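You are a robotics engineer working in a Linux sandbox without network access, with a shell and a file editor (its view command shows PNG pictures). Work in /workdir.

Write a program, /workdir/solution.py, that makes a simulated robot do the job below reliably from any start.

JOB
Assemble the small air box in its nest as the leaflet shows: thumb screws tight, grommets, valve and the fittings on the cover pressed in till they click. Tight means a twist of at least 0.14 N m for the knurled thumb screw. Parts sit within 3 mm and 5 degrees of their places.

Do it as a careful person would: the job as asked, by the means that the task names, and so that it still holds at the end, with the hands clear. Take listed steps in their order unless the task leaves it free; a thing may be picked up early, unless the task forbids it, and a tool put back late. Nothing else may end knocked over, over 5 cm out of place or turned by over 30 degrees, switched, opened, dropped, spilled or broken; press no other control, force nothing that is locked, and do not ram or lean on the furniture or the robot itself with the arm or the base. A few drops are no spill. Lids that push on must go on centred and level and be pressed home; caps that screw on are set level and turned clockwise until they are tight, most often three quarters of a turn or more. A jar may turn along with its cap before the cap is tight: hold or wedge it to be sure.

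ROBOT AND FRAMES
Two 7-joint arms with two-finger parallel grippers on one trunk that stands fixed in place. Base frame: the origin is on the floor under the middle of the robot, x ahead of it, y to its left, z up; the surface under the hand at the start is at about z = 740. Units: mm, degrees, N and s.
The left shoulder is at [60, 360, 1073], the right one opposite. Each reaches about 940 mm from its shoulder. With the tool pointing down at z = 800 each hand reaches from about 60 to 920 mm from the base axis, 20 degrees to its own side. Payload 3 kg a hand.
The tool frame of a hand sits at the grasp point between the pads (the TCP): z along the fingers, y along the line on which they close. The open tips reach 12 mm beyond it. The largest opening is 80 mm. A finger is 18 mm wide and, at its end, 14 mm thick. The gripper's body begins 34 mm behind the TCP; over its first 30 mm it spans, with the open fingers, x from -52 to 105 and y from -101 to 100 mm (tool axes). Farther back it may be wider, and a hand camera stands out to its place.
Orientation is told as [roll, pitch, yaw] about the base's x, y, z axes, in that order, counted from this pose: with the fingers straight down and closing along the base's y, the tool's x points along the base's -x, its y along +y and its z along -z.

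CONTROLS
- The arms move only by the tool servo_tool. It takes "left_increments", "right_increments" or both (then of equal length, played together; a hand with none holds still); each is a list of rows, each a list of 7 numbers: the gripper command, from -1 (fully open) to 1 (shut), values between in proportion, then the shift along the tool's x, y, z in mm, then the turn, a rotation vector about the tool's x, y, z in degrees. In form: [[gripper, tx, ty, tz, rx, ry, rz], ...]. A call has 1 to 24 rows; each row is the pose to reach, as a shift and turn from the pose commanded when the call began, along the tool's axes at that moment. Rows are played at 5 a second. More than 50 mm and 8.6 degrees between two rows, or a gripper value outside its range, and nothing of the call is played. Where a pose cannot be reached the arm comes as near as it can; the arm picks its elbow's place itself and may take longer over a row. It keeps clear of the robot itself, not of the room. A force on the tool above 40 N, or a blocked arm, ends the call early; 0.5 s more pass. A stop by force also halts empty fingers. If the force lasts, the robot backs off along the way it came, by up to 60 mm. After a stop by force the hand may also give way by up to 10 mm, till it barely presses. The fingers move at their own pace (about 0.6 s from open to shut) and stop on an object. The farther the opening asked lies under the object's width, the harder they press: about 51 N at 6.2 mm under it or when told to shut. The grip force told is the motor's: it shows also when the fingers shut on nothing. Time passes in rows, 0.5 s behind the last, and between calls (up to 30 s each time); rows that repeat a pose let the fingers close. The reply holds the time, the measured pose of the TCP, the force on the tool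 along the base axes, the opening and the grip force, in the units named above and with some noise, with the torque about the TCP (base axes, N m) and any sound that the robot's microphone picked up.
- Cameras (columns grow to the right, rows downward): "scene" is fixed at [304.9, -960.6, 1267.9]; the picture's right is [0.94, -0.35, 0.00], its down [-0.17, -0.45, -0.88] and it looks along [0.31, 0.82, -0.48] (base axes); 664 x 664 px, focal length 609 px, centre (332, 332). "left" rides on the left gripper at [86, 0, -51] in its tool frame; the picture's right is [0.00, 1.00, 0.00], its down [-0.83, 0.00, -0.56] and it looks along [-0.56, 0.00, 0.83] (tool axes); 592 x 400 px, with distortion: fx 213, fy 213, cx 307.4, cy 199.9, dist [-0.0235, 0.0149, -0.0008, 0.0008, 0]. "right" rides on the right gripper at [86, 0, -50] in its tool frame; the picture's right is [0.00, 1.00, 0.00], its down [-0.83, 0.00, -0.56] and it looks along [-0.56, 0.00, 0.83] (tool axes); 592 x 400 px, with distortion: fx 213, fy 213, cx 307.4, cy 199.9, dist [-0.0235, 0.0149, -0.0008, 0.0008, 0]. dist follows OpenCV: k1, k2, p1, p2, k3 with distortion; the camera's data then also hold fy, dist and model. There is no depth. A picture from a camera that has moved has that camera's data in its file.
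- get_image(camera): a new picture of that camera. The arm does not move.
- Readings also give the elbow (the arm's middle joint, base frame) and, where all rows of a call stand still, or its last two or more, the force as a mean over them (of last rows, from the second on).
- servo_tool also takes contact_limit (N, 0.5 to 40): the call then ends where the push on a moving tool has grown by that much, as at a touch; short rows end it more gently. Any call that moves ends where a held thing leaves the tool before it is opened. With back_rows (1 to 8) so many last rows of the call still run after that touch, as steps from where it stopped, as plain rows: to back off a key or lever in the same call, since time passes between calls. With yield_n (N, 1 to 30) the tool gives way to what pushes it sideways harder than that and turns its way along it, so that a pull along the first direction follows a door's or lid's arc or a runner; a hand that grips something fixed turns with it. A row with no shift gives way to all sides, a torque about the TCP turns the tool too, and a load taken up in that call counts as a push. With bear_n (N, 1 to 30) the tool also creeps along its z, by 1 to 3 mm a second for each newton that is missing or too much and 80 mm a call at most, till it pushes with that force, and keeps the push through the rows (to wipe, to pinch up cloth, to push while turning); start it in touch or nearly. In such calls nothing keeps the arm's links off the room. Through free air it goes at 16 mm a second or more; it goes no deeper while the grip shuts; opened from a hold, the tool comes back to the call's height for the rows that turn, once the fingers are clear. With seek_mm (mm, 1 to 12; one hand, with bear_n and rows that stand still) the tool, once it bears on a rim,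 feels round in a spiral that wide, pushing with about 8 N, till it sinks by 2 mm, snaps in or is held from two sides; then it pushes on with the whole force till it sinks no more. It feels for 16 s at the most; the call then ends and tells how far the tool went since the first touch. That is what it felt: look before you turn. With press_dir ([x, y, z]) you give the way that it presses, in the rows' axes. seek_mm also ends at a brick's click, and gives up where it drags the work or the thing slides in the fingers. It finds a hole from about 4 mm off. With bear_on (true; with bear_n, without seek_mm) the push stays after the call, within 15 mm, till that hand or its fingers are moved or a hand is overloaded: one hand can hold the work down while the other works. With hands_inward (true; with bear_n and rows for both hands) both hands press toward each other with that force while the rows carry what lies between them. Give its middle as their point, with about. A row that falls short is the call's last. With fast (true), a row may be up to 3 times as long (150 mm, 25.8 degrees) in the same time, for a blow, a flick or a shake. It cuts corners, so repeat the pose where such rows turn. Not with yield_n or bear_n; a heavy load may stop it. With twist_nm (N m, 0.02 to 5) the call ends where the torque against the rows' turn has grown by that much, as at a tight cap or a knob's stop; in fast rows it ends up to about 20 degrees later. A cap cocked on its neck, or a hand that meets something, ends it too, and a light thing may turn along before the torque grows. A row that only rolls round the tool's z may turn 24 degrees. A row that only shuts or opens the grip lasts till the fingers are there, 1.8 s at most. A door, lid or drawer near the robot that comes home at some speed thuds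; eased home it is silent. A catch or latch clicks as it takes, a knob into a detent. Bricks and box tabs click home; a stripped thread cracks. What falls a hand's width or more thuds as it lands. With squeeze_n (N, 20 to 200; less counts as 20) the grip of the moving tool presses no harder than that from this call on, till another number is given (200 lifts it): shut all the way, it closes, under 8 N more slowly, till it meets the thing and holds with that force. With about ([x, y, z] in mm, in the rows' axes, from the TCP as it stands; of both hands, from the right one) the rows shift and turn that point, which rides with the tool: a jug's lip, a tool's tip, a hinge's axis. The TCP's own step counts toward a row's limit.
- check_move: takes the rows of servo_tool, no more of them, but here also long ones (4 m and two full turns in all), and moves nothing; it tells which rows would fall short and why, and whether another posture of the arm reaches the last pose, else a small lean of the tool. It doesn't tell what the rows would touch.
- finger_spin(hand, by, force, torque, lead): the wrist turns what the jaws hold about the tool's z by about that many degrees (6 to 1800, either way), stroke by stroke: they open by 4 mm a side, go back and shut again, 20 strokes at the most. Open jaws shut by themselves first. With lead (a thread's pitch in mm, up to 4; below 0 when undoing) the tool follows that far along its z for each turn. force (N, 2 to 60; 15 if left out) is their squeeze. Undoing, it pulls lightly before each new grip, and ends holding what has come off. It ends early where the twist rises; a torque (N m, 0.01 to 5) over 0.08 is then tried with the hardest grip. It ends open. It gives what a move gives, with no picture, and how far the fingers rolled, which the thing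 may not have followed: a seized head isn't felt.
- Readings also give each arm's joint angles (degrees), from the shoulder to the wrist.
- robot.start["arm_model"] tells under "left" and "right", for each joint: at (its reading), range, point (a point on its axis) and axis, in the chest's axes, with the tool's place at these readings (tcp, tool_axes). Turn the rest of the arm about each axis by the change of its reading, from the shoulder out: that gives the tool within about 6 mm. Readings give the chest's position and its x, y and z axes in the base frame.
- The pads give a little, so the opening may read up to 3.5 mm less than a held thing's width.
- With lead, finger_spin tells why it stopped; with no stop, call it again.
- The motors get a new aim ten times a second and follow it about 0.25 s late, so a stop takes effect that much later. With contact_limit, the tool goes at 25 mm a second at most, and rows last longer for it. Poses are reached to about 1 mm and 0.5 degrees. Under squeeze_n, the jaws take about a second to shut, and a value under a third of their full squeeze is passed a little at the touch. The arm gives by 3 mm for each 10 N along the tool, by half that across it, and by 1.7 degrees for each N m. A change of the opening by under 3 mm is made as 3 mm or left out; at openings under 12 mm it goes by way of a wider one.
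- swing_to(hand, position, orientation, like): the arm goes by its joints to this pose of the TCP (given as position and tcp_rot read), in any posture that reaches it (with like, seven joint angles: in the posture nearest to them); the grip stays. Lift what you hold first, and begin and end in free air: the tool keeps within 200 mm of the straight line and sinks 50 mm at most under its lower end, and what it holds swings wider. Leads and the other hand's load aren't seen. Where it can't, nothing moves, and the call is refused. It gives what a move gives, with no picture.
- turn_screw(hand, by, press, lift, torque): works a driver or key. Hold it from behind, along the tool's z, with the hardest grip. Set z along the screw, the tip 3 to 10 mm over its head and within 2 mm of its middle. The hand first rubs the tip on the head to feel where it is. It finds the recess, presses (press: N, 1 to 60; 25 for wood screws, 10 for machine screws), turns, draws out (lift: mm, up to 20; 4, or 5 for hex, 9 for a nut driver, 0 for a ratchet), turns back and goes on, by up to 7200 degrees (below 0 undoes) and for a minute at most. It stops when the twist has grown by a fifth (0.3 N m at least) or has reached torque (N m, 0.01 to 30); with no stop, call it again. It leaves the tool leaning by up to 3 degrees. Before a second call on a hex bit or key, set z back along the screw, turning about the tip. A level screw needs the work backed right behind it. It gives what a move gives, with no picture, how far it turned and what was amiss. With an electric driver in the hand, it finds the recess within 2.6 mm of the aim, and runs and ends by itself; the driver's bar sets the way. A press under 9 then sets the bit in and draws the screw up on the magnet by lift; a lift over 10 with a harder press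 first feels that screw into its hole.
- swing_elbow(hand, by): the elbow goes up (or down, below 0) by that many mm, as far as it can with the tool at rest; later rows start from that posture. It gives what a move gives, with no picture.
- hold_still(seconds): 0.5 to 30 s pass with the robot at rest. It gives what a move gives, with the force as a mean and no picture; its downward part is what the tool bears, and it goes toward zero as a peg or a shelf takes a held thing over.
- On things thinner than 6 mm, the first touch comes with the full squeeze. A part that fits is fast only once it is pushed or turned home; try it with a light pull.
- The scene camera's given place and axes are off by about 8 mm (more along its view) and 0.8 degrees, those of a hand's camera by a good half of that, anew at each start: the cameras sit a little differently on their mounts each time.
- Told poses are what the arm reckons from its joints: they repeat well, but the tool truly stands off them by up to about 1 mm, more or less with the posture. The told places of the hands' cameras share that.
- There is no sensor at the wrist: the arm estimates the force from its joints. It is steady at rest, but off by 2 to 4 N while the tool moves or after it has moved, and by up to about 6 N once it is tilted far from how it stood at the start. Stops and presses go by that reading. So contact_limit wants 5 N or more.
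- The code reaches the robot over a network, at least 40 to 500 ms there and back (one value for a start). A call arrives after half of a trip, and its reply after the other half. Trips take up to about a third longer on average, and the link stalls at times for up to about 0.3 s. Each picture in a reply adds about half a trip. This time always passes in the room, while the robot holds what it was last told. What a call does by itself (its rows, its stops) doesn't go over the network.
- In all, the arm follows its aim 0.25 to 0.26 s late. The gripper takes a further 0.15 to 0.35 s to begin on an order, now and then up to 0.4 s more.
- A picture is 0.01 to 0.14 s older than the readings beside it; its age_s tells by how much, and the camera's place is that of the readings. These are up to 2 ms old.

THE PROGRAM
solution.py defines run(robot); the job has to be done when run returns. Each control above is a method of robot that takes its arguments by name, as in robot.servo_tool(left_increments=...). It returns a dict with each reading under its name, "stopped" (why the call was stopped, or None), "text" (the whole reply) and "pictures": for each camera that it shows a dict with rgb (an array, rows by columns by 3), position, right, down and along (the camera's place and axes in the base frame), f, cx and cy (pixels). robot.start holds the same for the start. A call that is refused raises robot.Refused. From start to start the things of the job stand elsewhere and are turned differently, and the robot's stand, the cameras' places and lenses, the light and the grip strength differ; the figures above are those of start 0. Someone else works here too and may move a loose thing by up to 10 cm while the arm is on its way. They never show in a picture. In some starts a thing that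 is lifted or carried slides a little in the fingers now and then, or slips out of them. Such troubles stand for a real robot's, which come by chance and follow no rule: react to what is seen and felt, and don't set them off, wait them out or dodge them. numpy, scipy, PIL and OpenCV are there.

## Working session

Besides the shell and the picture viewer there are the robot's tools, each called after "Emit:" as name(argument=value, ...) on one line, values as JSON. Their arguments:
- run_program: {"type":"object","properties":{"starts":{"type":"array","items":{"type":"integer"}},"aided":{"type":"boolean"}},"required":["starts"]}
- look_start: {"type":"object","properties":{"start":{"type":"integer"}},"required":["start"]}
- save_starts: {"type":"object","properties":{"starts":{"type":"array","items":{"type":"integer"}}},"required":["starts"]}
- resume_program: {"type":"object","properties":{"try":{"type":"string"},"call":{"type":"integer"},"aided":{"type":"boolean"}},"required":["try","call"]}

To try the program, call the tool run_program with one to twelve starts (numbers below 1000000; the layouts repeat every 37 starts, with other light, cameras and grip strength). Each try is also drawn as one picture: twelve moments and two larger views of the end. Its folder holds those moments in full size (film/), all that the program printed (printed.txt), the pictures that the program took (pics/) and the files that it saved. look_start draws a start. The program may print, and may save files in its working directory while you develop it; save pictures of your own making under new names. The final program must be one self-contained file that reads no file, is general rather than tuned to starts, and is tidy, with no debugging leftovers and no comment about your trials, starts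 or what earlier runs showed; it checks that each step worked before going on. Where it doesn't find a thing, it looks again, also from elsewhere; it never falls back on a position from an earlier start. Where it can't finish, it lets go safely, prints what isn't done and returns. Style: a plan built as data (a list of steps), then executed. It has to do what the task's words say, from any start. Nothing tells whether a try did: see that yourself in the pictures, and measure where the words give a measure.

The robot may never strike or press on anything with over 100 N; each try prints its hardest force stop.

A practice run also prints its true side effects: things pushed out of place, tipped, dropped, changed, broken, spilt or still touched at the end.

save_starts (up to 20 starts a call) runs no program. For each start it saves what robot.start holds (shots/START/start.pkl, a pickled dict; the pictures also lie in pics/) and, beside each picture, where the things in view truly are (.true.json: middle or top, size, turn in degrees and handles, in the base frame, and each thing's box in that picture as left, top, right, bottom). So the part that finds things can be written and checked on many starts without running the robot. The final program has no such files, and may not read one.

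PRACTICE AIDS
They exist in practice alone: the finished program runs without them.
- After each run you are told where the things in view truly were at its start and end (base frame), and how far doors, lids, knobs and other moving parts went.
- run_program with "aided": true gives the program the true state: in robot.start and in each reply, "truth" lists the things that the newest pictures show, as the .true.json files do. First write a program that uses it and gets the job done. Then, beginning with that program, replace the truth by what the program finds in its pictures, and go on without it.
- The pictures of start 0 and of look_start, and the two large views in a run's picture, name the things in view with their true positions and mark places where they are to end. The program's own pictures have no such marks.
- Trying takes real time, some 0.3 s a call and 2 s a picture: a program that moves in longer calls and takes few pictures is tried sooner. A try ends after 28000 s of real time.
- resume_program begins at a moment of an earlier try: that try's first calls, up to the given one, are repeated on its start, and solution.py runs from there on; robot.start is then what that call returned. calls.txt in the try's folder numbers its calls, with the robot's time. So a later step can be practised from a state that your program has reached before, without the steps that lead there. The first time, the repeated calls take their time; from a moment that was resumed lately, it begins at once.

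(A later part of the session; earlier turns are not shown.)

```bash
cd /workdir && cat src/20_shape.py src/50_find.py
```

```text
# -------------------------------------------------------------------- shapes

class Piece:
    """A convex body between two polygons. It hides and blocks if solid, and shows edges if drawn."""

    def __init__(self, low, high, at=(0, 0), T=np.eye(4), solid=True, drawn=True, hole=False, colour=None):
        self.low, self.high = place(T, low + (*at, 0)), place(T, high + (*at, 0))
        self.solid, self.drawn, self.hole, self.colour = solid and not hole, drawn, hole, colour
        self.up = T[:3, 2]
        self.sides = unit(np.cross(np.roll(self.low, -1, 0) - self.low, self.high - self.low))
        self.normals = np.vstack([self.sides, self.up, -self.up])
        self.offsets = np.sum(self.normals * np.vstack([self.low, self.high[0], self.low[0]]), 1)

    def depth(self, points):
        return np.min(self.offsets - points @ self.normals.T, axis=1)

    def wire(self):
        """The corners, and points along the long edges."""
        edges = self.edges(30)
        return np.vstack([self.low, self.high, edges[edges[:, -1] > 20, :3]])

    def edges(self, step):
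        """Rows of point, tangent, the two faces' normals and the length that each stands for."""
        up = np.broadcast_to(self.up, self.low.shape)
        sets = [(self.high, np.roll(self.high, -1, 0), up, up if self.hole else self.sides)]
        if not self.hole:
            sets += [(self.low, np.roll(self.low, -1, 0), -up, self.sides),
                     (self.low, self.high, np.roll(self.sides, 1, 0), self.sides)]
        a, b, n1, n2 = map(np.vstack, zip(*sets))
        length = np.linalg.norm(b - a, axis=1)
        count = np.maximum(1, (length / step + 0.43).astype(int))
        i = np.repeat(np.arange(len(a)), count)
        t = np.concatenate([(np.arange(n) + 0.5) / n for n in count])[:, None]
        return np.c_[a[i] + (b - a)[i] * t, unit(b - a)[i], n1[i], n2[i], (length / count)[i]]

    def surface(self, step):
        """Rows of point and normal, spread over the faces."""
        def spread(a, b, count):
            return a + (b - a) * np.linspace(0, 1, count)[:, None, None]

        def count(a, b):
            return int(np.linalg.norm(a - b, axis=-1).max() / step) + 2

        rows = []
        for i, normal in enumerate(self.sides):
            a, b = np.array([self.low[i], self.high[i]]), np.array([self.low[i - len(self.low) + 1],
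                                                                     self.high[i - len(self.low) + 1]])
            rims = spread(a, b, count(a, b))[:-1]
            rows.append((spread(rims[:, 0], rims[:, 1], count(*a)), normal))
        rims = np.vstack([wall[[0, -1]].transpose(1, 0, 2) for wall, _ in rows])
        for rim, normal in ((rims[:, 0], -self.up), (rims[:, 1], self.up)):
            rows.append((spread(rim, rim.mean(0), count(rim, rim.mean(0))), normal))
        rows = np.vstack([np.c_[p.reshape(-1, 3), np.tile(n, (p.size // 3, 1))] for p, n in rows])
        cells = np.c_[np.round(rows[:, :3] / (0.8 * step)), np.round(rows[:, 3:] @ self.up)]
        return rows[np.sort(np.unique(cells, axis=0, return_index=True)[1])]


def rod(z0, z1, d0, d1=None, sides=24, **options):
    """A cylinder or cone, by its heights and diameters."""
    a = (np.arange(sides) + 0.5) * 2 * np.pi / sides
    ring = np.c_[np.cos(a), np.sin(a), 0 * a] / (1 + np.cos(np.pi / sides))
    return Piece(ring * d0 + z0 * Z, ring * (d1 or d0) + z1 * Z, **options)


def slab(z0, z1, lx, ly, corner=0.0, taper=0.0, **options):
    """A block, by its heights and sides; its corners may be round and its top smaller."""
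    def outline(less, z):
        points = []
        for k, sign in enumerate(((1, 1), (-1, 1), (-1, -1), (1, -1))):
            for a in np.radians(90 * k + np.linspace(0, 90, 5 if corner else 1)):
                middle = np.multiply(sign, (lx / 2 - corner - less, ly / 2 - corner - less))
                points.append((middle[0] + corner * np.cos(a), middle[1] + corner * np.sin(a), z))
        return np.array(points)
    return Piece(outline(0, z0), outline(taper, z1), **options)


def bore(z, d, deep=30, **options):
    return rod(z - deep, z, d, hole=True, **options)


def window(z, lx, ly, corner=0.0, deep=1, **options):
    return slab(z - deep, z, lx, ly, corner, hole=True, **options)


def lathe(*steps):
    """Rods stacked along z; each step is (height of its top, diameter[, top diameter])."""
    return [rod(z0, *step) for z0, step in zip([0] + [s[0] for s in steps], steps)]


ALONG_X = frame(R=turn(Y, 90))          # lays a piece's z along x; its "at" is then (-z, y)


class Shape:
    """A rigid thing: samples of its edges and its surface, and the planes that bound it."""

    def __init__(self, pieces, step=2.0):
        self.solids, self.holes = [p for p in pieces if p.solid], [p for p in pieces if p.hole]
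        self.normals = np.vstack([p.normals for p in self.solids])
        self.offsets = np.concatenate([p.offsets for p in self.solids])
        self.firsts = np.cumsum([0] + [len(p.offsets) for p in self.solids[:-1]])
        drawn = [(p, p.edges(step)) for p in pieces if p.drawn]
        rows = np.vstack([e for _, e in drawn])
        holes = np.concatenate([[p.hole] * len(e) for p, e in drawn])
        keep = self.depth(rows[:, :3] + 0.2 * unit(rows[:, 6:9] + rows[:, 9:12])) < 0
        for a, b in ((6, 9), (9, 6)):       # where pieces join flush there is no edge
            keep &= holes | (self.depth(rows[:, :3] + 0.4 * rows[:, a:a + 3] - 0.1 * rows[:, b:b + 3]) < 0) \
                | (np.sum(rows[:, 6:9] * rows[:, 9:12], 1) > 0.8)
        self.points, self.tangents, self.face1, self.face2, self.lengths = np.split(rows[keep], [3, 6, 9, 12], 1)
        self.lengths = self.lengths[:, 0]
        self.sharp = holes[keep] | (np.sum(self.face1 * self.face2, 1) < 0.8)
        faces = [(p, p.surface(max(step, 2.5))) for p in self.solids]
        rows = np.vstack([s for _, s in faces])
        outer = self.depth(rows[:, :3] + 0.3 * rows[:, 3:]) < 0
        self.skin, self.skin_normals = rows[outer, :3], rows[outer, 3:]
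        self.skin_colours = np.array([p.colour or "" for p, s in faces for _ in s])[outer]
        self.middle = (self.skin.min(0) + self.skin.max(0)) / 2
        self.radius = np.linalg.norm(self.skin - self.middle, axis=1).max()

    def depth(self, points):
        """How far points lie inside the shape (below 0: outside)."""
        return np.max([p.depth(points) for p in self.solids], axis=0)

    def blocks(self, points, deeper):
        """Which points lie that deep in the shape, and not in one of its holes."""
        inside = self.depth(points) > deeper
        for hole in self.holes:
            inside[inside] = hole.depth(points[inside]) < -deeper
        return inside

    def hides(self, points, eye, slack=0.3):
        """Which points the shape hides from the eye (both in the shape's frame)."""
        if not len(points):
            return np.zeros(0, bool)
        normals, room = self.normals.astype("f4"), (self.offsets - slack - self.normals @ eye).astype("f4")
        closing = (points - eye).astype("f4") @ normals.T
        t = room / np.where(np.abs(closing) < 1e-6, np.float32(1e-6), closing)
        enter = np.maximum.reduceat(np.where(closing <= -1e-6, t, np.float32(0)), self.firsts, axis=1)
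        leave = np.minimum.reduceat(np.where(closing > -1e-6, t, np.float32(1)), self.firsts, axis=1)
        return np.any(enter < leave, axis=1)

    def outline(self, eye):
        """The edge samples that the eye sees, and which of them are on the silhouette."""
        sight = eye - self.points
        front1, front2 = np.sum(self.face1 * sight, 1) > 0, np.sum(self.face2 * sight, 1) > 0
        i = np.flatnonzero((front1 != front2) | (self.sharp & front1))
        i = i[~self.hides(self.points[i], eye)]
        return i, (front1 != front2)[i]


# ------------------------------------------------------------- finding things

# A colour: red, green and blue as shares of the largest, their tolerance, and the range of the largest.
COLOURS = {
    "blue": ((0.36, 0.54, 1), 0.27, 0.0, 2.0),
    "black": ((1, 1, 1), 0.3, 0.0, 0.68),
    "orange": ((1, 0.5, 0.3), 0.22, 0.2, 2.0),
    "red": ((1, 0.33, 0.28), 0.24, 0.15, 2.0),
    "yellow": ((1, 0.78, 0.36), 0.27, 0.15, 2.0),
    "green": ((0.35, 1, 0.5), 0.38, 0.1, 2.0),
    "rubber": ((0.95, 0.95, 1), 0.3, 0.0, 0.72),
    "grey": ((0.93, 0.95, 1), 0.36, 0.0, 2.0),
}
BENCH = (260, 1040, -680, 680)      # where things may lie: the least and greatest x and y


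def has_colour(colours, name):
    hue, tolerance, darkest, lightest = COLOURS[name]
    r, g, b = np.moveaxis(colours, -1, 0)
    value = np.maximum(np.maximum(r, g), b)
    miss = sum(((channel + 0.05) / (value + 0.05) - share) ** 2 for channel, share in zip((r, g, b), hue))
    return (miss < tolerance ** 2) & (value >= darkest) & (value <= lightest)


def lattice(box, heights, step):
    return np.stack(np.meshgrid(np.arange(box[0], box[1], step), np.arange(box[2], box[3], step), heights,
                                indexing="ij"), -1).astype("f4")


def vote(views, points, test):
    """For each point, the share of the views near it in which test(view, pixels) gives 1; -1 abstains."""
    shape, points = points.shape[:-1], points.reshape(-1, 3)
    yes, asked = np.zeros(len(points)), np.full(len(points), 0.25)
    for view in views:
        distance = np.linalg.norm(points - view.eye.astype("f4"), axis=1)
        i = np.flatnonzero(distance < 380)
        uv = view.project(points[i])
        shown = sample(view.free, uv, cv2.INTER_NEAREST) > 0
        i, answers = i[shown], test(view, uv[shown])
        yes[i] += (answers > 0) * (200 / distance[i]) ** 2
        asked[i] += (answers >= 0) * (200 / distance[i]) ** 2
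    return (yes / asked).reshape(shape)


def peaks(values, size, least):
    """The indices of the local maxima, the highest first."""
    at = np.argwhere((values == ndimage.maximum_filter(values, size)) & (values > least))
    return at[np.argsort(-values[tuple(at.T)])]


def nearest_views(thing, views, count=6, others=()):
    """The views that show a thing best."""
    def worth(view):
        points = skin[view.shows(skin)]
        for other in others:
            points = points[~other.hides(points, view.eye)]
        return (len(points) / len(skin)) ** 0.5 / np.linalg.norm(view.eye - thing.middle)

    skin = thing.skin[::len(thing.shape.skin) // 40]
    worths = {view: worth(view) for view in views if np.linalg.norm(view.eye - thing.middle) < 420}
    return [v for v in sorted(worths, key=worths.get, reverse=True)[:count] if worths[v] > 0.3 * max(worths.values())]


def views_by(thing, views):
    return [view for view in views if np.linalg.norm(thing.skin[::9] - view.eye, axis=1).min() < 270]


LARGE = {"housing": ("black", 50), "cover": ("black", 10), "grid": ("black", 5), "filter": ("orange", 20)}


def flat_guesses(kind, views, box=BENCH, step=3.5):
    """Poses at which a large thing, flat on the table, would cover a patch of its colour."""
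    colour, height = LARGE[kind]
    shape, points = SHAPES[kind], lattice(box, [TABLE + height], step)
    seen = vote(views, points, lambda view, uv: has_colour(view.colours(uv), colour))[..., 0].astype("f4")
    half, yaws, match = int(shape.radius / step) + 5, np.arange(0, 180, 4.0), []
    for yaw in yaws:
        cells = np.round(shape.skin[shape.skin_colours == ""] @ turn(Z, yaw).T / step).astype(int) + half
        inside = np.zeros((2 * half + 1,) * 2, "u1")
        inside[cells[:, 0], cells[:, 1]] = 1
        around = cv2.dilate(inside, np.ones((7, 7), "u1")) - inside
        match.append(cv2.filter2D(seen, -1, inside / inside.sum() - around / around.sum(), borderType=cv2.BORDER_CONSTANT))
    return [flat(*points[i, j, 0, :2], TABLE, yaws[np.argmax([m[i, j] for m in match])] + flip)
            for i, j in peaks(np.max(match, 0), 21, 0.05)[:4] for flip in (0, 180)]


def find_large(kind, views, others):
    guesses = [Thing(kind, SHAPES[kind], pose) for pose in flat_guesses(kind, views)
               if all(np.linalg.norm((t.middle - pose[:3, 3])[:2]) > 80 for t in others if t.kind in LARGE)]
    return max((fit(t, nearest_views(t, views, 4), others, (9, 7, 5, 4, 3, 2), RESTING) for t in guesses),
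               key=lambda t: t.score, default=None)


def find_station(views):
    """The housing, and its nest with the trays. The cameras' mounts are corrected on them."""
    def blue_behind(pose):
        return vote(views, place(pose, trays), lambda v, uv: has_colour(v.colours(uv), "blue")).mean()

    trays = SHAPES["nest"].skin[SHAPES["nest"].skin_colours == "blue"][::9]
    pose = max(flat_guesses("housing", views), key=blue_behind, default=np.eye(4))
    station = [Thing(kind, SHAPES[kind], pose) for kind in ("housing", "nest")]
    if blue_behind(pose) < 0.2:
        return station
    calibrate(station, views_by(station[1], views))
    return [Thing(t.kind, t.shape, t.pose, fit(t, nearest_views(t, views, 8), station, (2, 1.5), RESTING).score) for t in station]


def find_leaflet(views, station):
    """The leaflet, which stands behind the trays."""
    guess = Thing("leaflet", SHAPES["leaflet"], station @ flat(0, 240, 0))
    near = [v for v in views if np.linalg.norm(v.eye - place(guess.pose, 40 * Z)) < 330]
    near = sorted(near, key=lambda v: -len(seen_edges(guess, v)[0]))[:6]
    return max((fit(guess.at(guess.pose @ flat(x, y, 0)), near, (), (8, 6, 4, 3, 2, 1.5), RESTING)
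                for x in range(-28, 29, 7) for y in range(-12, 13, 6)), key=lambda t: t.score)


SCENERY = ("leaflet", "room")
SMALL = {"cap": "red", "valve": "red", "bung": "yellow", "bush": "yellow", "elbow": "green", "straightener": "grey",
         "grommet": "rubber", "screw": "grey", "baffle": "grey", "sensor": "grey"}
LIKELY, CLEAR = 0.3, 0.37       # the scores at which a part is worth a close look, and at which that look bears it out
SURE = {"grommet": 0.58, "screw": 0.42, "sensor": 0.4}      # those at which no better one is sought, if not 0.5
NOT_ROUND = ("baffle", "elbow", "sensor")
# The tilts at which a part rests on its side, if not only at 90.
LYING = {"screw": (75, 90), "bush": (80, 90), "grommet": (67, 90), "bung": (62, 98), "baffle": (72, 90)}


def covered(view, things, colour=None):
    """Where the things' pieces (those of one colour, if given) lie in the picture."""
    mask = np.zeros(view.rgb.shape[:2], "u1")
    for thing in things:
        for piece in (p for p in thing.shape.solids if colour is None or (p.colour or "") == colour):
            points = place(thing.pose, piece.wire)
            ahead = (points - view.eye) @ view.pose[:3, 2] > 5
            if ahead.any():
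                cv2.fillConvexPoly(mask, cv2.convexHull(np.round(view.project(points[ahead])).astype("i4")), 1)
    return mask


def strange(view, known):
    """1 where the picture shows neither the bare table nor a known thing, 0 where it does, -1 where it can't tell."""
    def morph(mask, how, size):
        return cv2.morphologyEx(mask.astype("u1"), how, cv2.getStructuringElement(cv2.MORPH_ELLIPSE, (size, size))) > 0

    colours, edges = view.colours(), view.edges()
    blue, bright = has_colour(colours, "blue"), ~has_colour(colours, "grey")
    trays = covered(view, [t for t in known if t.kind == "nest"], "blue")
    plain = covered(view, [t for t in known if t.kind not in (*SMALL, "filter")], "")
    rest = covered(view, [t for t in known if t.kind in (*SMALL, "filter")]) | covered(view, known, "card")
    sharp = (np.hypot(edges[..., 0], edges[..., 1]) > 0.035) & ~morph(trays | plain | rest, cv2.MORPH_DILATE, 9)
    dark = has_colour(colours, "rubber") & morph(sharp, cv2.MORPH_DILATE, 11)
    odd = np.where(trays, ~blue, bright | dark | morph(sharp, cv2.MORPH_CLOSE, 11))
    odd = morph(odd & ~(blue & morph(trays, cv2.MORPH_DILATE, 7)), cv2.MORPH_OPEN, 5)
    hidden = morph(plain, cv2.MORPH_DILATE, 3) & ~(bright & odd) | morph(rest, cv2.MORPH_DILATE, 5)
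    return np.where(hidden, -1, odd).astype("i2")


def spots(kind, points, weights):
    """The middles of the places where the weights gather, the fullest first."""
    reach, weights = min(SHAPES[kind].radius, 40), weights.copy()
    cells = ((points[:, :2] - points[:, :2].min(0, initial=1e9)) / 3 + 0.5).astype(int)
    while weights.sum() > 1:
        mass = np.zeros(cells.max(0) + 1, "f4")
        np.maximum.at(mass, tuple(cells.T), weights)
        mass = cv2.GaussianBlur(mass, (0, 0), reach / 9, borderType=cv2.BORDER_CONSTANT)[tuple(cells.T)]
        if mass.max() < 0.04:
            return
        middle = points[np.argmax(mass)]
        share = weights * (1 - np.sum((points - middle)[:, :2] ** 2, 1) / reach ** 2).clip(1e-9)
        yield share @ points / share.sum()
        weights[np.linalg.norm((points - middle)[:, :2], axis=1) < 0.7 * reach] = 0


def sphere(count):
    k = np.arange(count) + 0.5
    return turn(Z, 137.508 * k) @ turn(Y, np.degrees(np.arccos(1 - 2 * k / count)))


@functools.cache
def turns_of(kind):
    """Ways in which a part may lie, the upright one first, and the weights of its edges as seen from all round."""
    shape, yaws = SHAPES[kind], turn(Z, np.arange(0, 360, 6 if kind == "baffle" else 22.5))
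    if kind == "baffle":
        turns = np.concatenate([yaws[:30], *(yaws @ turn(Y, a) for a in LYING[kind])])
    elif kind in NOT_ROUND:
        turns = np.concatenate([yaws, (sphere(44)[:, None] @ yaws).reshape(-1, 3, 3)])
    else:
        tilts = (10, 20) if kind in ("cap", "straightener") else LYING.get(kind, [90])
        turns = np.concatenate([[np.eye(3), turn(Y, 180)], sphere(70), *(turn(Z, np.arange(0, 360, 12)) @ turn(Y, a) for a in tilts)])
    eyes = sphere(200)[:, :, 2]
    weights = np.zeros((len(eyes), len(shape.points)), "f4")
    for row, eye in zip(weights, eyes):
        i, silhouette = shape.outline(shape.middle + 200 * eye)
        row[i] = shape.lengths[i] * np.where(silhouette, 1.0, 0.6)
    return turns, eyes, weights


def guesses_near(kind, centre, floor, views):
    """Poses near a point, between the table and a floor, that put a part's edges on the views' edges; the best first."""
    shape, (turns, eyes, table) = SHAPES[kind], turns_of(kind)
    wide, middle = 3 * round(min(0.45 * shape.radius, 18) / 3), shape.skin.mean(0)
    offsets = (shape.points - middle) @ np.swapaxes(turns, 1, 2)
    tangents = shape.tangents @ np.swapaxes(turns, 1, 2)
    bottom = floor - 21 if floor > TABLE + 21 else TABLE - 2
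    shifts = lattice((-wide, wide + 1) * 2, np.arange(bottom + 5, floor + 30, 3) - centre[2], 3).reshape(-1, 3)
    lowest = centre[2] + shifts[:, 2] + offsets[..., 2].min(1)[:, None]
    possible = (lowest > bottom) & (lowest < floor + 3)
    shifts, possible = shifts[possible.any(0)], possible[:, possible.any(0)]
    hits, total = np.zeros(possible.shape, "f4"), np.full((len(turns), 1), 15.0)
    for view in views:
        weights = table[np.argmax((view.eye - centre) @ turns @ eyes.T, axis=1)]
        h, i = np.nonzero(weights)
        uv = view.project(centre + offsets[h, i])
        along = view.project(centre + offsets[h, i] + 0.1 * tangents[h, i]) - uv
        slant = np.round(np.arctan2(along[:, 0], -along[:, 1]) * 8 / np.pi).astype(int) % 8
        moves = np.round(view.project(centre + shifts) - view.project(centre)).astype(int)
        low, high = np.floor(uv.min(0)) + moves.min(0), np.ceil(uv.max(0)) + moves.max(0) + 1
        if (high - low).max() > 500:
            continue
        contrast = view.edges(np.dstack(np.meshgrid(*map(np.arange, low, high))))
        size = np.hypot(contrast[..., :1], contrast[..., 1:])
        contrast = cv2.GaussianBlur(contrast * size / (size ** 2 + FAINT ** 2), (0, 0), 0.9)
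        strength = contrast @ np.array([(np.cos(a), np.sin(a)) for a in np.arange(8) * np.pi / 4], "f4").T
        strides = 8 * np.array([1, strength.shape[1]])
        cells, cell = np.unique(np.round(uv - low).astype(int) @ strides + slant, return_inverse=True)
        moves, move = np.unique(moves @ strides, return_inverse=True)
        template = sparse.csr_matrix((weights[h, i], (h, cell)), (len(turns), len(cells)))
        strength = np.maximum(strength, 0.5 * strength)
        hits += np.hstack([template @ strength.take(cells[:, None] + moves[k:k + 32]) for k in range(0, len(moves), 32)])[:, move]
        total += weights.sum(1, keepdims=True)
    merits, guesses = possible * hits / total, []
    worth = merits.max(1) * total[:, 0] ** 0.2
    while len(guesses) < 5 and worth.max() > 0:
        h = np.argmax(worth * (turns[:, 2, 2] > 0.999) if not guesses else worth)
        guesses.append(Thing(kind, shape, frame(centre + shifts[np.argmax(merits[h])] - turns[h] @ middle, turns[h]), merits[h].max()))
        worth[(angle(turns[:, :, 2], turns[h, :, 2]) < 25) & ((kind not in NOT_ROUND) | (angle(turns[:, :, 0], turns[h, :, 0]) < 25))] = 0
    return [t for t in guesses if t.score > max(0.7 * merits.max(), 0.1)]


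def guesses_in_holes(kind, centre, others):
    """The part standing in a hole near a point, as deep as it goes."""
    shape = SHAPES[kind]
    for other, hole in ((t, h) for t in others if t.kind == "nest" for h in t.shape.holes):
        at = hole.high.mean(0)
        if np.linalg.norm((place(other.pose, at) - centre)[:2]) < 0.5 * shape.radius + 5:
            for yaw in (0, 90, 180, 270) if kind in NOT_ROUND else (0,):
                poses = (flat(*at[:2], z, yaw) for z in np.arange(2, at[2] - 4))
                for pose in itertools.islice((T for T in poses if not other.shape.blocks(place(T, shape.skin), 0.5).any()), 1):
                    yield Thing(kind, shape, other.pose @ pose)


def judged(thing, views, others, relief):
    """The thing, its score lowered if little of it shows, if its colour is wrong, or if it couldn't lie so."""
    right = seen = 0
    for view in views:
        points, normals = thing.skin[::3], thing.shape.skin_normals[::3] @ thing.pose[:3, :3].T
        keep = (np.sum(normals * unit(view.eye - points), 1) > 0.3) & view.shows(points)
        for other in others:
            keep[keep] = ~other.hides(points[keep], view.eye)
        colours, own = view.colours(view.project(points[keep])), thing.shape.skin_colours[::3][keep]
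        right += np.where(own == "blue", has_colour(colours, "blue"), has_colour(colours, SMALL[thing.kind])).sum()
        seen += keep.sum()
    core = place(thing.pose, thing.shape.skin - 1.7 * thing.shape.skin_normals)
    sunk = np.any([thing.skin[:, 2] < TABLE - 2.5] + [o.shape.blocks(place(inverse(o.pose), core), 0.3) for o in others], 0)
    afloat = np.min(thing.skin[:, 2] - relief.at(thing.skin, 2))
    colour, shown = right / (seen + 1), seen / max(len(views), 1) / len(thing.shape.skin[::3])
    thing.score *= min(1, colour / 0.65) * min(1, shown / 0.16) ** 0.5 * np.exp(-10 * max(sunk.mean() - 0.02, 0) - max(afloat - 3, 0) / 15)
    return thing


def at_rest(thing, views, others, relief):
    """The thing in a nearby pose in which it could rest on a level floor, if the views bear that out."""
    axis, found = thing.pose[:3, 2], [thing]
    for lean in (a for a in (0, 180, *LYING.get(thing.kind, [90])) if abs(a - tilt(thing.pose)) < 18):
        across = unit(np.cross(Z, axis + 1e-6 * X))
        rest = thing.at(twisted(thing.pose, turn(across, lean - tilt(thing.pose)), thing.middle))
        drop = np.min(rest.skin[:, 2] - relief.at(rest.skin))
        for aside in (0, -3, 3) if thing.kind in ("screw", "bush") and 0 < lean < 180 else (0,):
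            guess = rest.at(shifted(rest.pose, aside * across - drop * Z * (abs(drop) < 4)))
            found.append(judged(fit(guess, views, others, (3, 2, 2, 1.5), RESTING if abs(drop) < 4 else LEVEL),
                                views, others, relief))
    return max(found, key=lambda t: t.score * (0.83 if t is thing else 1))


def best_near(kind, centre, views, known, relief):
    """A part's best pose near a point."""
    probe = Thing(kind, SHAPES[kind], frame(centre - SHAPES[kind].middle + 6 * Z))
    others = [t for t in known if np.linalg.norm(t.middle - centre) < t.shape.radius + 50]
    views = nearest_views(probe, views, 6, others)
    guesses = guesses_near(kind, centre, min(relief.at(centre, 12), centre[2] + 8), views[:4])
    found = [fit(t, views, others, (4, 3, 2, 1.5)) for t in guesses] \
        + [fit(t, views, others, (2, 1.5), LEVEL) for t in guesses_in_holes(kind, centre, others)]
    best = max((judged(t, views, others, relief) for t in found), key=lambda t: t.score, default=probe)
    return at_rest(best, views, others, relief) if best.score > 0.2 else best


def find_small(wanted, views, known, box, refuted=()):
    """The small parts in a region, but for the refuted ones; wanted tells how many of each kind there are at most."""
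    def mark(view, uv):
        return sample(marks[view], uv, cv2.INTER_NEAREST)

    def coloured(view, uv):
        return np.where(mark(view, uv) > 0, has_colour(view.colours(uv), SMALL[kind]), mark(view, uv))

    relief, points = Relief(known), lattice(box, [7, 13, 20, 45], 3.0)
    points[..., 2] += relief.at(points) * (1, 1, 1, 0) + (0, 0, 0, TABLE)      # the last is for a screw on its tip
    points = points[(points[..., 2] > relief.at(points)) & (Relief(t for t in known if t.kind in SCENERY).at(points) == TABLE)]
    marks, found = {view: strange(view, known) for view in views}, []
    points = points[vote(views, points, mark) > 0.3]
    for kind in (k for k in wanted if wanted[k]):
        tries = wanted[kind] + (8 if kind in ("sensor", "baffle", "elbow") else 20)
        guesses, best = [], []
        for centre in itertools.islice(spots(kind, points, vote(views, points, coloured) ** 3 * np.where(points[:, 2] == TABLE + 45, 3 * (kind == "screw"), 1)), tries):
            guesses.append(best_near(kind, centre, views, known + found, relief))
            best = []
            for thing in sorted(guesses, key=lambda t: -t.score):
                if thing.score > LIKELY and all(np.linalg.norm(t.middle - thing.middle) > 11 for t in found + best + [t for t in refuted if t.kind == kind]):
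                    best.append(thing)
            if sum(t.score > SURE.get(kind, 0.5) for t in best) >= wanted[kind]:
                break
        for thing in best[:wanted[kind]]:
            found.append(thing)
            points = points[thing.shape.depth(place(inverse(thing.pose), points)) < -7]
    return found
```

```bash
cd /workdir && cat src/65_bench.py src/80_run.py
```

```text
# ------------------------------------------------------------------ the bench

OPTICS = np.array([(0, 1, 0), (-0.83, 0, -0.56), (-0.56, 0, 0.83)])     # a hand camera's right, down and along
SIGHT = turn(Y, -20) @ Z        # the middle of what it sees beyond the fingers
HAND = np.vstack([BODY[::3], finger_points(80)[::9], finger_points(12)[::9]])
HEADROOM = 66                   # an empty hand travels this far over the table at least, clear of anything not yet seen
LOW = 24                        # a load travels this far over the bare table
ROUNDABOUTS = ([], [(-215, -135)], [(215, -135)], [(-215, -135), (150, -135)], [(215, -135), (-150, -135)],
               [(-215, 65)], [(215, 65)], [(0, -150)])      # points by way of which it may go, in the housing's frame
FIXED = ("housing", "nest", *SCENERY)


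def viewpoint(eye, yaw, lean):
    R = turn(Z, yaw) @ turn(Y, lean) @ DOWN
    return frame(eye - R @ CAMERA, R)


class Bench:
    """What is known of the things on the bench, and the means to get about among them and to look at them."""

    def __init__(self, robot, wanted):
        self.wanted, self.heard = wanted, Hearing()
        self.arms = [Arm(robot, side, self.heard) for side in ("left", "right")]
        self.things, self.fitted, self.refuted, self.last_seen = [], {}, [], {}
        self.obscure = set()        # kinds of which the whole bench has shown no clear one

    @property
    def whole(self):
        x, y = self.the("housing").pose[:2, 3]
        return x - 290, x + 380, y - 590, y + 500

    def around(self, point, reach):
        """The part of the table within reach of a point."""
        x, y = self.the("housing").pose[:2, 3]
        return max(point[0] - reach, x - 348), min(point[0] + reach, x + 430), max(point[1] - reach, y - 735), min(point[1] + reach, y + 735)

    def the(self, kind):
        return next(t for t in self.things if t.kind == kind)

    def loose(self, kind=None):
        return [t for t in self.things if t.kind not in FIXED and t not in self.fitted.values() and kind in (None, t.kind)]

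    def missing(self, kind):
        return self.wanted[kind] - sum(t.kind == kind for t in self.things)

    def beside(self, thing):
        return [t for t in self.things if t is not thing and np.linalg.norm(t.middle - thing.middle) < t.shape.radius + thing.shape.radius + 50]

    def relief(self, *without):
        return Relief(t for t in self.things if t not in without)

    def nearer_arm(self, point):
        return self.arms[int(point[1] < self.the("housing").pose[1, 3])]

    def other(self, arm):
        return self.arms[arm is self.arms[0]]

    @staticmethod
    def clear(poses, points, relief):
        lowest = np.min(poses[:, 2, :3] @ points.T, 1) + poses[:, 2, 3]
        return (relief.spare(poses, points, 24) > 12) & (lowest > TABLE + HEADROOM)

    def high_ways(self, arm, goal, points, relief):
        """Ways from over the hand to over a goal at one height, the lowest first."""
        detour = frame((450, (arm.pose[1, 3] + goal[1, 3]) / 2, 0), DOWN)
        for via, height in itertools.product(([], [detour]), np.arange(TABLE + HEADROOM, 1100, 15)):
            corners = [raised(T, max(height - T[2, 3], 0)) for T in (arm.pose, *via, goal)]
            poses = np.array(corners[:1] + [T for pair in itertools.pairwise(corners) for T in arm.chain.sweep(*pair)])
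            if self.clear(poses, points, relief).all():
                yield poses

    def low_ways(self, arm, goal, points, relief):
        """Slow ways that keep close over the bench, those first on which a load has least far to fall."""
        ways = []
        for via in ROUNDABOUTS:
            via = [place(self.the("housing").pose, (*point, 50)) for point in via]
            poses = np.array([arm.pose] + arm.chain.sweep(arm.pose, goal, via, 20))
            over_table, rows = Relief().spare(poses, points, 0), np.arange(len(poses))
            needed = poses[:, 2, 3] + np.maximum(12 - relief.spare(poses, points, 24), LOW - over_table)
            needed[[0, -1]] = np.maximum(needed, poses[:, 2, 3])[[0, -1]]
            lifts = np.max(needed - 14 * abs(rows - rows[:, None]), 1) - poses[:, 2, 3]
            ways.append((np.sum((over_table + lifts) ** 2), shifted(poses, lifts[:, None] * Z)))
        yield from (poses for _, poses in sorted(ways, key=lambda way: way[0]))

    def cross(self, arm, goal, opening):
        """Up, across and down."""
        room = arm, goal, np.vstack([HAND, arm.held.skin[::5]]) if arm.held else HAND, self.relief()
        ways = self.high_ways(*room), self.low_ways(*room)
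        for poses in itertools.chain(*(ways[::-1] if arm.held else ways)):
            up, down = between(arm.pose, poses[0], 30), between(poses[-1], goal, 30)
            if arm.chain.can_follow([arm.pose, *up, *poses, *down]):
                if poses[0, 2, 3] > arm.pose[2, 3] + 0.1:
                    arm.follow(up)
                arm.raise_elbow()
                return arm.follow([*poses[1:], *[poses[-1], *down] * int(poses[-1, 2, 3] > goal[2, 3] + 0.1)], opening)
        raise Setback(f"no way for the {arm.side} hand")

    def go(self, arm, goal, opening=None):
        """Takes the hand to a goal. An arm that is stuck at its limits starts again from home."""
        try:
            self.cross(arm, goal, opening)
        except Setback as setback:
            if isinstance(setback, Lost) or "out of reach" not in arm.trouble and arm.chain.leeway(arm.pose[None])[0] > 3:
                raise
            arm.unwind()
            self.cross(arm, goal, opening)

    def park(self, arm):
        if not arm.parked:
            self.go(arm, arm.home, 80)
            if abs(arm.joints[2]) > 45:
                arm.unwind()

    def travel(self, arm, goal, opening=None):
        """One arm works at a time: the other makes way first. An arm whose shoulder has wound up goes by way of home."""
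        self.park(self.other(arm))
        if abs(arm.joints[2]) > 110 and not arm.held:
            self.park(arm)
        self.go(arm, goal, opening)

    def look_round(self, arm, points, distances, count, relief):
        """So many pictures that show the points well and from different sides."""
        cells = np.unique(np.round((points - points.mean(0))[:, :2] / (0.45 * distances[0])), axis=0, return_inverse=True)[1].ravel()
        aims = np.array([points[cells == k].mean(0) for k in range(cells.max() + 1)])
        R = (turn(Z, np.arange(0, 360, 30))[:, None] @ turn(Y, np.array([-25, -8, 10])) @ DOWN).reshape(-1, 3, 3)
        tools = np.concatenate([frame(aims[:, None] - R @ (CAMERA + d * SIGHT), R).reshape(-1, 4, 4) for d in distances])
        tools = tools[(arm.chain.solve(tools)[1] > 8) & self.clear(tools, HAND, self.relief())]
        postures, points = arm.chain.solve(np.concatenate([tools, [arm.pose]]))[0], points.astype("f4")
        rays = points - (tools[:, None, :3, :3] @ CAMERA + tools[:, None, :3, 3]).astype("f4")
        right, down, along = np.moveaxis(rays @ (tools[:, :3, :3] @ OPTICS.T).astype("f4"), -1, 0)
        shown = (abs(right) < 1.05 * along) & (down > -0.8 * along) & (down < 0.22 * along)
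        for share in (0.03, 0.06, 0.1, 0.15, 0.21, 0.28, 0.4):
            shown &= relief.at(points - share * rays) < points[:, 2] - share * rays[..., 2]
        worth, rays = shown * np.minimum(distances[0] / np.linalg.norm(rays, axis=-1), 1) ** 2, unit(rays)
        gains, chosen = worth / (1 + abs(postures[:-1] - postures[-1]).max(1, keepdims=True) / 500).astype("f4"), []
        while len(chosen) < count and gains.any():
            chosen.append(np.argmax(gains.sum(1)))
            gains *= 1 - worth[chosen[-1]] * (0.3 + 0.7 * np.sum(rays * rays[chosen[-1]], -1).clip(0) ** 6)
            gains[chosen[-1]] = 0
        views, here = [], -1
        while chosen:
            here = min(chosen, key=lambda c: max(gap(arm.pose, tools[c])[0] / 5, *abs(postures[c] - postures[here])))
            chosen.remove(here)
            with contextlib.suppress(Setback):
                self.travel(arm, tools[here], 80)
                views.append(arm.look())
        return views

    def look_over(self, box, distance, count, arms):
        """Pictures of a region, each arm taking the part on its side."""
        relief, points = self.relief(), lattice(box, [8], distance / 6).reshape(-1, 3).astype(float)
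        points = points[Relief(t for t in self.things if t.kind in SCENERY).at(points, 10) == TABLE]
        points[:, 2] += relief.at(points)
        shares = [points[[len(arms) == 1 or self.nearer_arm(p) is arm for p in points]] for arm in arms]
        return [view for arm, share in zip(arms, shares) if len(share)
                for view in self.look_round(arm, share, (distance, 1.3 * distance), round(count * len(share) / len(points)), relief)]

    def survey(self):
        """Finds the nest, corrects the cameras on it, and finds the parts."""
        views = []
        for arm, ys in ((self.arms[1], (-140, 30)), (self.arms[0], (300, 120)), (self.arms[1], (-330, -60))):
            for x, y in ((470, ys[0]), (600, ys[0]), (600, ys[1]), (470, ys[1])):
                self.travel(arm, viewpoint((x, y, TABLE + 220), 0, 15), 80)
                views.append(arm.look())
            station = find_station(views)
            if station[1].score > LIKELY:
                break
        else:
            raise Setback("the housing is not to be seen")
        self.things = station + [Thing("room", SHAPES["room"], station[0].pose)] \
            + [Thing("leaflet", SHAPES["leaflet"], station[0].pose @ flat(x, 230, 0)) for x in (-28, 28)]
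        views += self.look_over(self.whole, 225, 40, self.arms[::-1])
        calibrate(station, views_by(station[1], views))
        self.the("room").pose, leaflet = station[0].pose, find_leaflet(views, station[0].pose)
        if leaflet.score > LIKELY:      # or else all the space in which it may stand is kept clear of
            self.things[3:] = [leaflet]
        self.take_stock(views, self.whole)

    def take_stock(self, views, box, first=None):
        """Forgets the loose things that pictures of a region don't bear out, and looks in them for those that are missing."""
        for thing in self.loose():
            inside = np.all((box[::2] < thing.middle[:2] - 10) & (thing.middle[:2] + 10 < box[1::2]))
            if inside and self.measured(thing, views).score < (LIKELY if thing.kind in LARGE else CLEAR):
                self.forget(thing)
        for kind in (k for k in LARGE if k in self.wanted and self.missing(k)):
            thing = find_large(kind, views, self.things)
            if thing and thing.score > LIKELY:
                self.things.append(thing)
        wanted = {k: self.missing(k) for k in sorted(SMALL, key=lambda k: k != first)}
        self.things += find_small(wanted, views, self.things, box, self.refuted)

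    def measured(self, thing, views):
        """A loose thing as new pictures show it."""
        others = self.beside(thing)
        views = nearest_views(thing, views, 5, others)
        if thing.kind in LARGE:
            return fit(thing, views, others, (9, 6, 4, 3, 2, 1.5))
        relief = self.relief(thing)
        again = judged(fit(thing, views, others), views, others, relief)
        return max(at_rest(again, views, others, relief), best_near(thing.kind, thing.skin.mean(0), views, others, relief),
                   key=lambda t: t.score)

    def forget(self, thing):
        self.things.remove(thing)
        self.last_seen[thing.kind] = thing.middle

    def refute(self, thing):
        self.forget(thing)
        self.refuted.append(thing)

    def examine(self, arm, thing):
        """Has a close look at a loose thing, and at what stands beside it. False if that doesn't bear it out."""
        distances = np.array((150, 190, 240) if thing.shape.radius > 50 else (125, 155, 195, 250))
        seen, views, least = thing, [], LIKELY if thing.kind in self.obscure or thing.kind in LARGE else CLEAR
        for count, farther in ((3, 0), (4, 12)):
            views += self.look_round(arm, seen.skin[::len(seen.skin) // 30], distances + farther, count, self.relief(thing))
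            seen = self.measured(thing, views)
            if not 0.27 < seen.score < 0.46:
                break
        for other in set(self.beside(thing)) & set(self.loose()):
            other.pose = self.sighted(other, views).pose
        if seen.score < least:
            self.refute(thing)
            return False
        thing.pose, thing.score = seen.pose, seen.score
        return True

    def sighted(self, thing, views):
        """A thing whose pose is known well, as the hand sees it from where it is now."""
        seen = fit(thing, views, self.beside(thing), (4, 3, 2, 1.5), NEARLY, thing)
        return seen if seen.score > LIKELY and gap(seen.pose, thing.pose)[0] < 4 else thing

    def search(self, kind):
        """Looks for a part, first where one was last seen and then all over the bench. Pauses after each patch."""
        origin = self.the("housing").middle
        last = self.last_seen.get(kind, origin)
        patches = [origin + (x, y, 0) for x in (-200, 30, 260) for y in range(-520, 521, 260)]
        for middle in [last] * (kind in self.last_seen) + sorted(patches, key=lambda p: np.linalg.norm(p - last)):
            box = self.around(middle, 150)
            self.take_stock(self.look_over(box, 175, 8, [self.nearer_arm(middle)]), box, kind)
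            yield

# ------------------------------------------------------------------- the plan

@dataclass(frozen=True, eq=False)
class Step:
    action: object
    seat: Seat = None

    def __str__(self):
        return self.action.__name__.replace("_", " ") + (f" ({self.seat.kind})" if self.seat else "")


def steps(seats, *actions):
    return [Step(action, seat) for seat in seats for action in actions]


GROMMETS = [Seat("grommet", "housing", flat(*ear, 17), entry=7.8, let_go=3, push=30, rest=1.5) for ear in EARS]
BUSHES = [Seat("bush", "housing", flat(*ear, 18.5), entry=16.9, let_go=10, push=30) for ear in EARS]
BAFFLE = Seat("baffle", "housing", flat(-18, 0, 11), entry=22.3, let_go=2.5)
VALVE = Seat("valve", "housing", flat(*VALVE_BOSS, 12), entry=7.3, let_go=1, push=30, rest=5.1)
GRID = Seat("grid", "housing", flat(0, 0, 33.7), entry=28.3, let_go=3)
FILTER = Seat("filter", "housing", flat(0, 0, 44), entry=18, let_go=3)
COVER = Seat("cover", "housing", flat(0, 0, 63.1), entry=4.5, let_go=2.2)
SCREWS = [Seat("screw", "cover", flat(*LUGS[k], -0.6), entry=10.6, let_go=8.2) for k in (0, 3, 1, 2)]
FITTINGS = [Seat("bung", "cover", flat(*BUNG_BOSS, 24), entry=7.5, let_go=2, push=30, rest=5.6),
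            Seat("elbow", "cover", flat(*ELBOW_BOSS, 24, 180), entry=7.5, let_go=2, push=30, rest=5.6),
            Seat("sensor", "cover", flat(*SENSOR_BOSS, 25.1, -90), entry=6.6, let_go=2, push=30, rest=4.5),
            Seat("straightener", "cover", flat(*TUBE, 43.9), entry=13.7, let_go=2, push=8),
            Seat("cap", "cover", flat(*TUBE, 48.1), entry=9.5, let_go=2, push=30, rest=1.3)]
MEND = Step(Job.mend)

PLAN = [
    Step(Job.survey),
    *steps(GROMMETS, Job.fit_part, Job.press),
    *steps(BUSHES, Job.fit_part, Job.press),
    MEND,
    *steps([BAFFLE], Job.fit_part),
    *steps([VALVE], Job.fit_part, Job.press),
    *steps(BUSHES, Job.inspect),
    *steps([GRID, FILTER, COVER], Job.fit_part),
    *steps(SCREWS, Job.locate_base, Job.fit_part, Job.start_screw),
    *steps(SCREWS, Job.tighten),
    *steps(FITTINGS, Job.fit_part, Job.press),
    *steps(BUSHES, Job.inspect),
    Step(Job.hands_clear),
]
ATTEMPTS = 10


def attempt(job, step):
    """Carries out a step, or else recovers from the setback. A pop calls for mending before the work goes on."""
    troubles = (Setback, job.arms[0].robot.Refused)
    try:
        step.action(job, *[step.seat] * bool(step.seat))
        job.done.add(step)
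    except troubles as setback:
        print(f"{step}: {setback}")
        job.tries[step] += ATTEMPTS if isinstance(setback, DeadEnd) else 1
        with contextlib.suppress(*troubles):
            job.recover()
            if job.tries[step] in (3, 6) and step.action is Job.fit_part:
                job.review()
    if job.heard.popped and MEND in job.done and job.faults[MEND] < ATTEMPTS:
        job.faults[MEND] += 1
        job.done.remove(MEND)


def run(robot):
    job = Job(robot, Counter(step.seat.kind for step in PLAN if step.action is Job.fit_part))
    while (to_do := [step for step in PLAN if step not in job.done]) and job.tries[to_do[0]] < ATTEMPTS:
        attempt(job, to_do[0])
    if to_do:
        attempt(job, PLAN[-1])
        print("Not done:", ", ".join(str(step) for step in PLAN if step not in job.done))
    else:
        print("The air box is assembled.")
```

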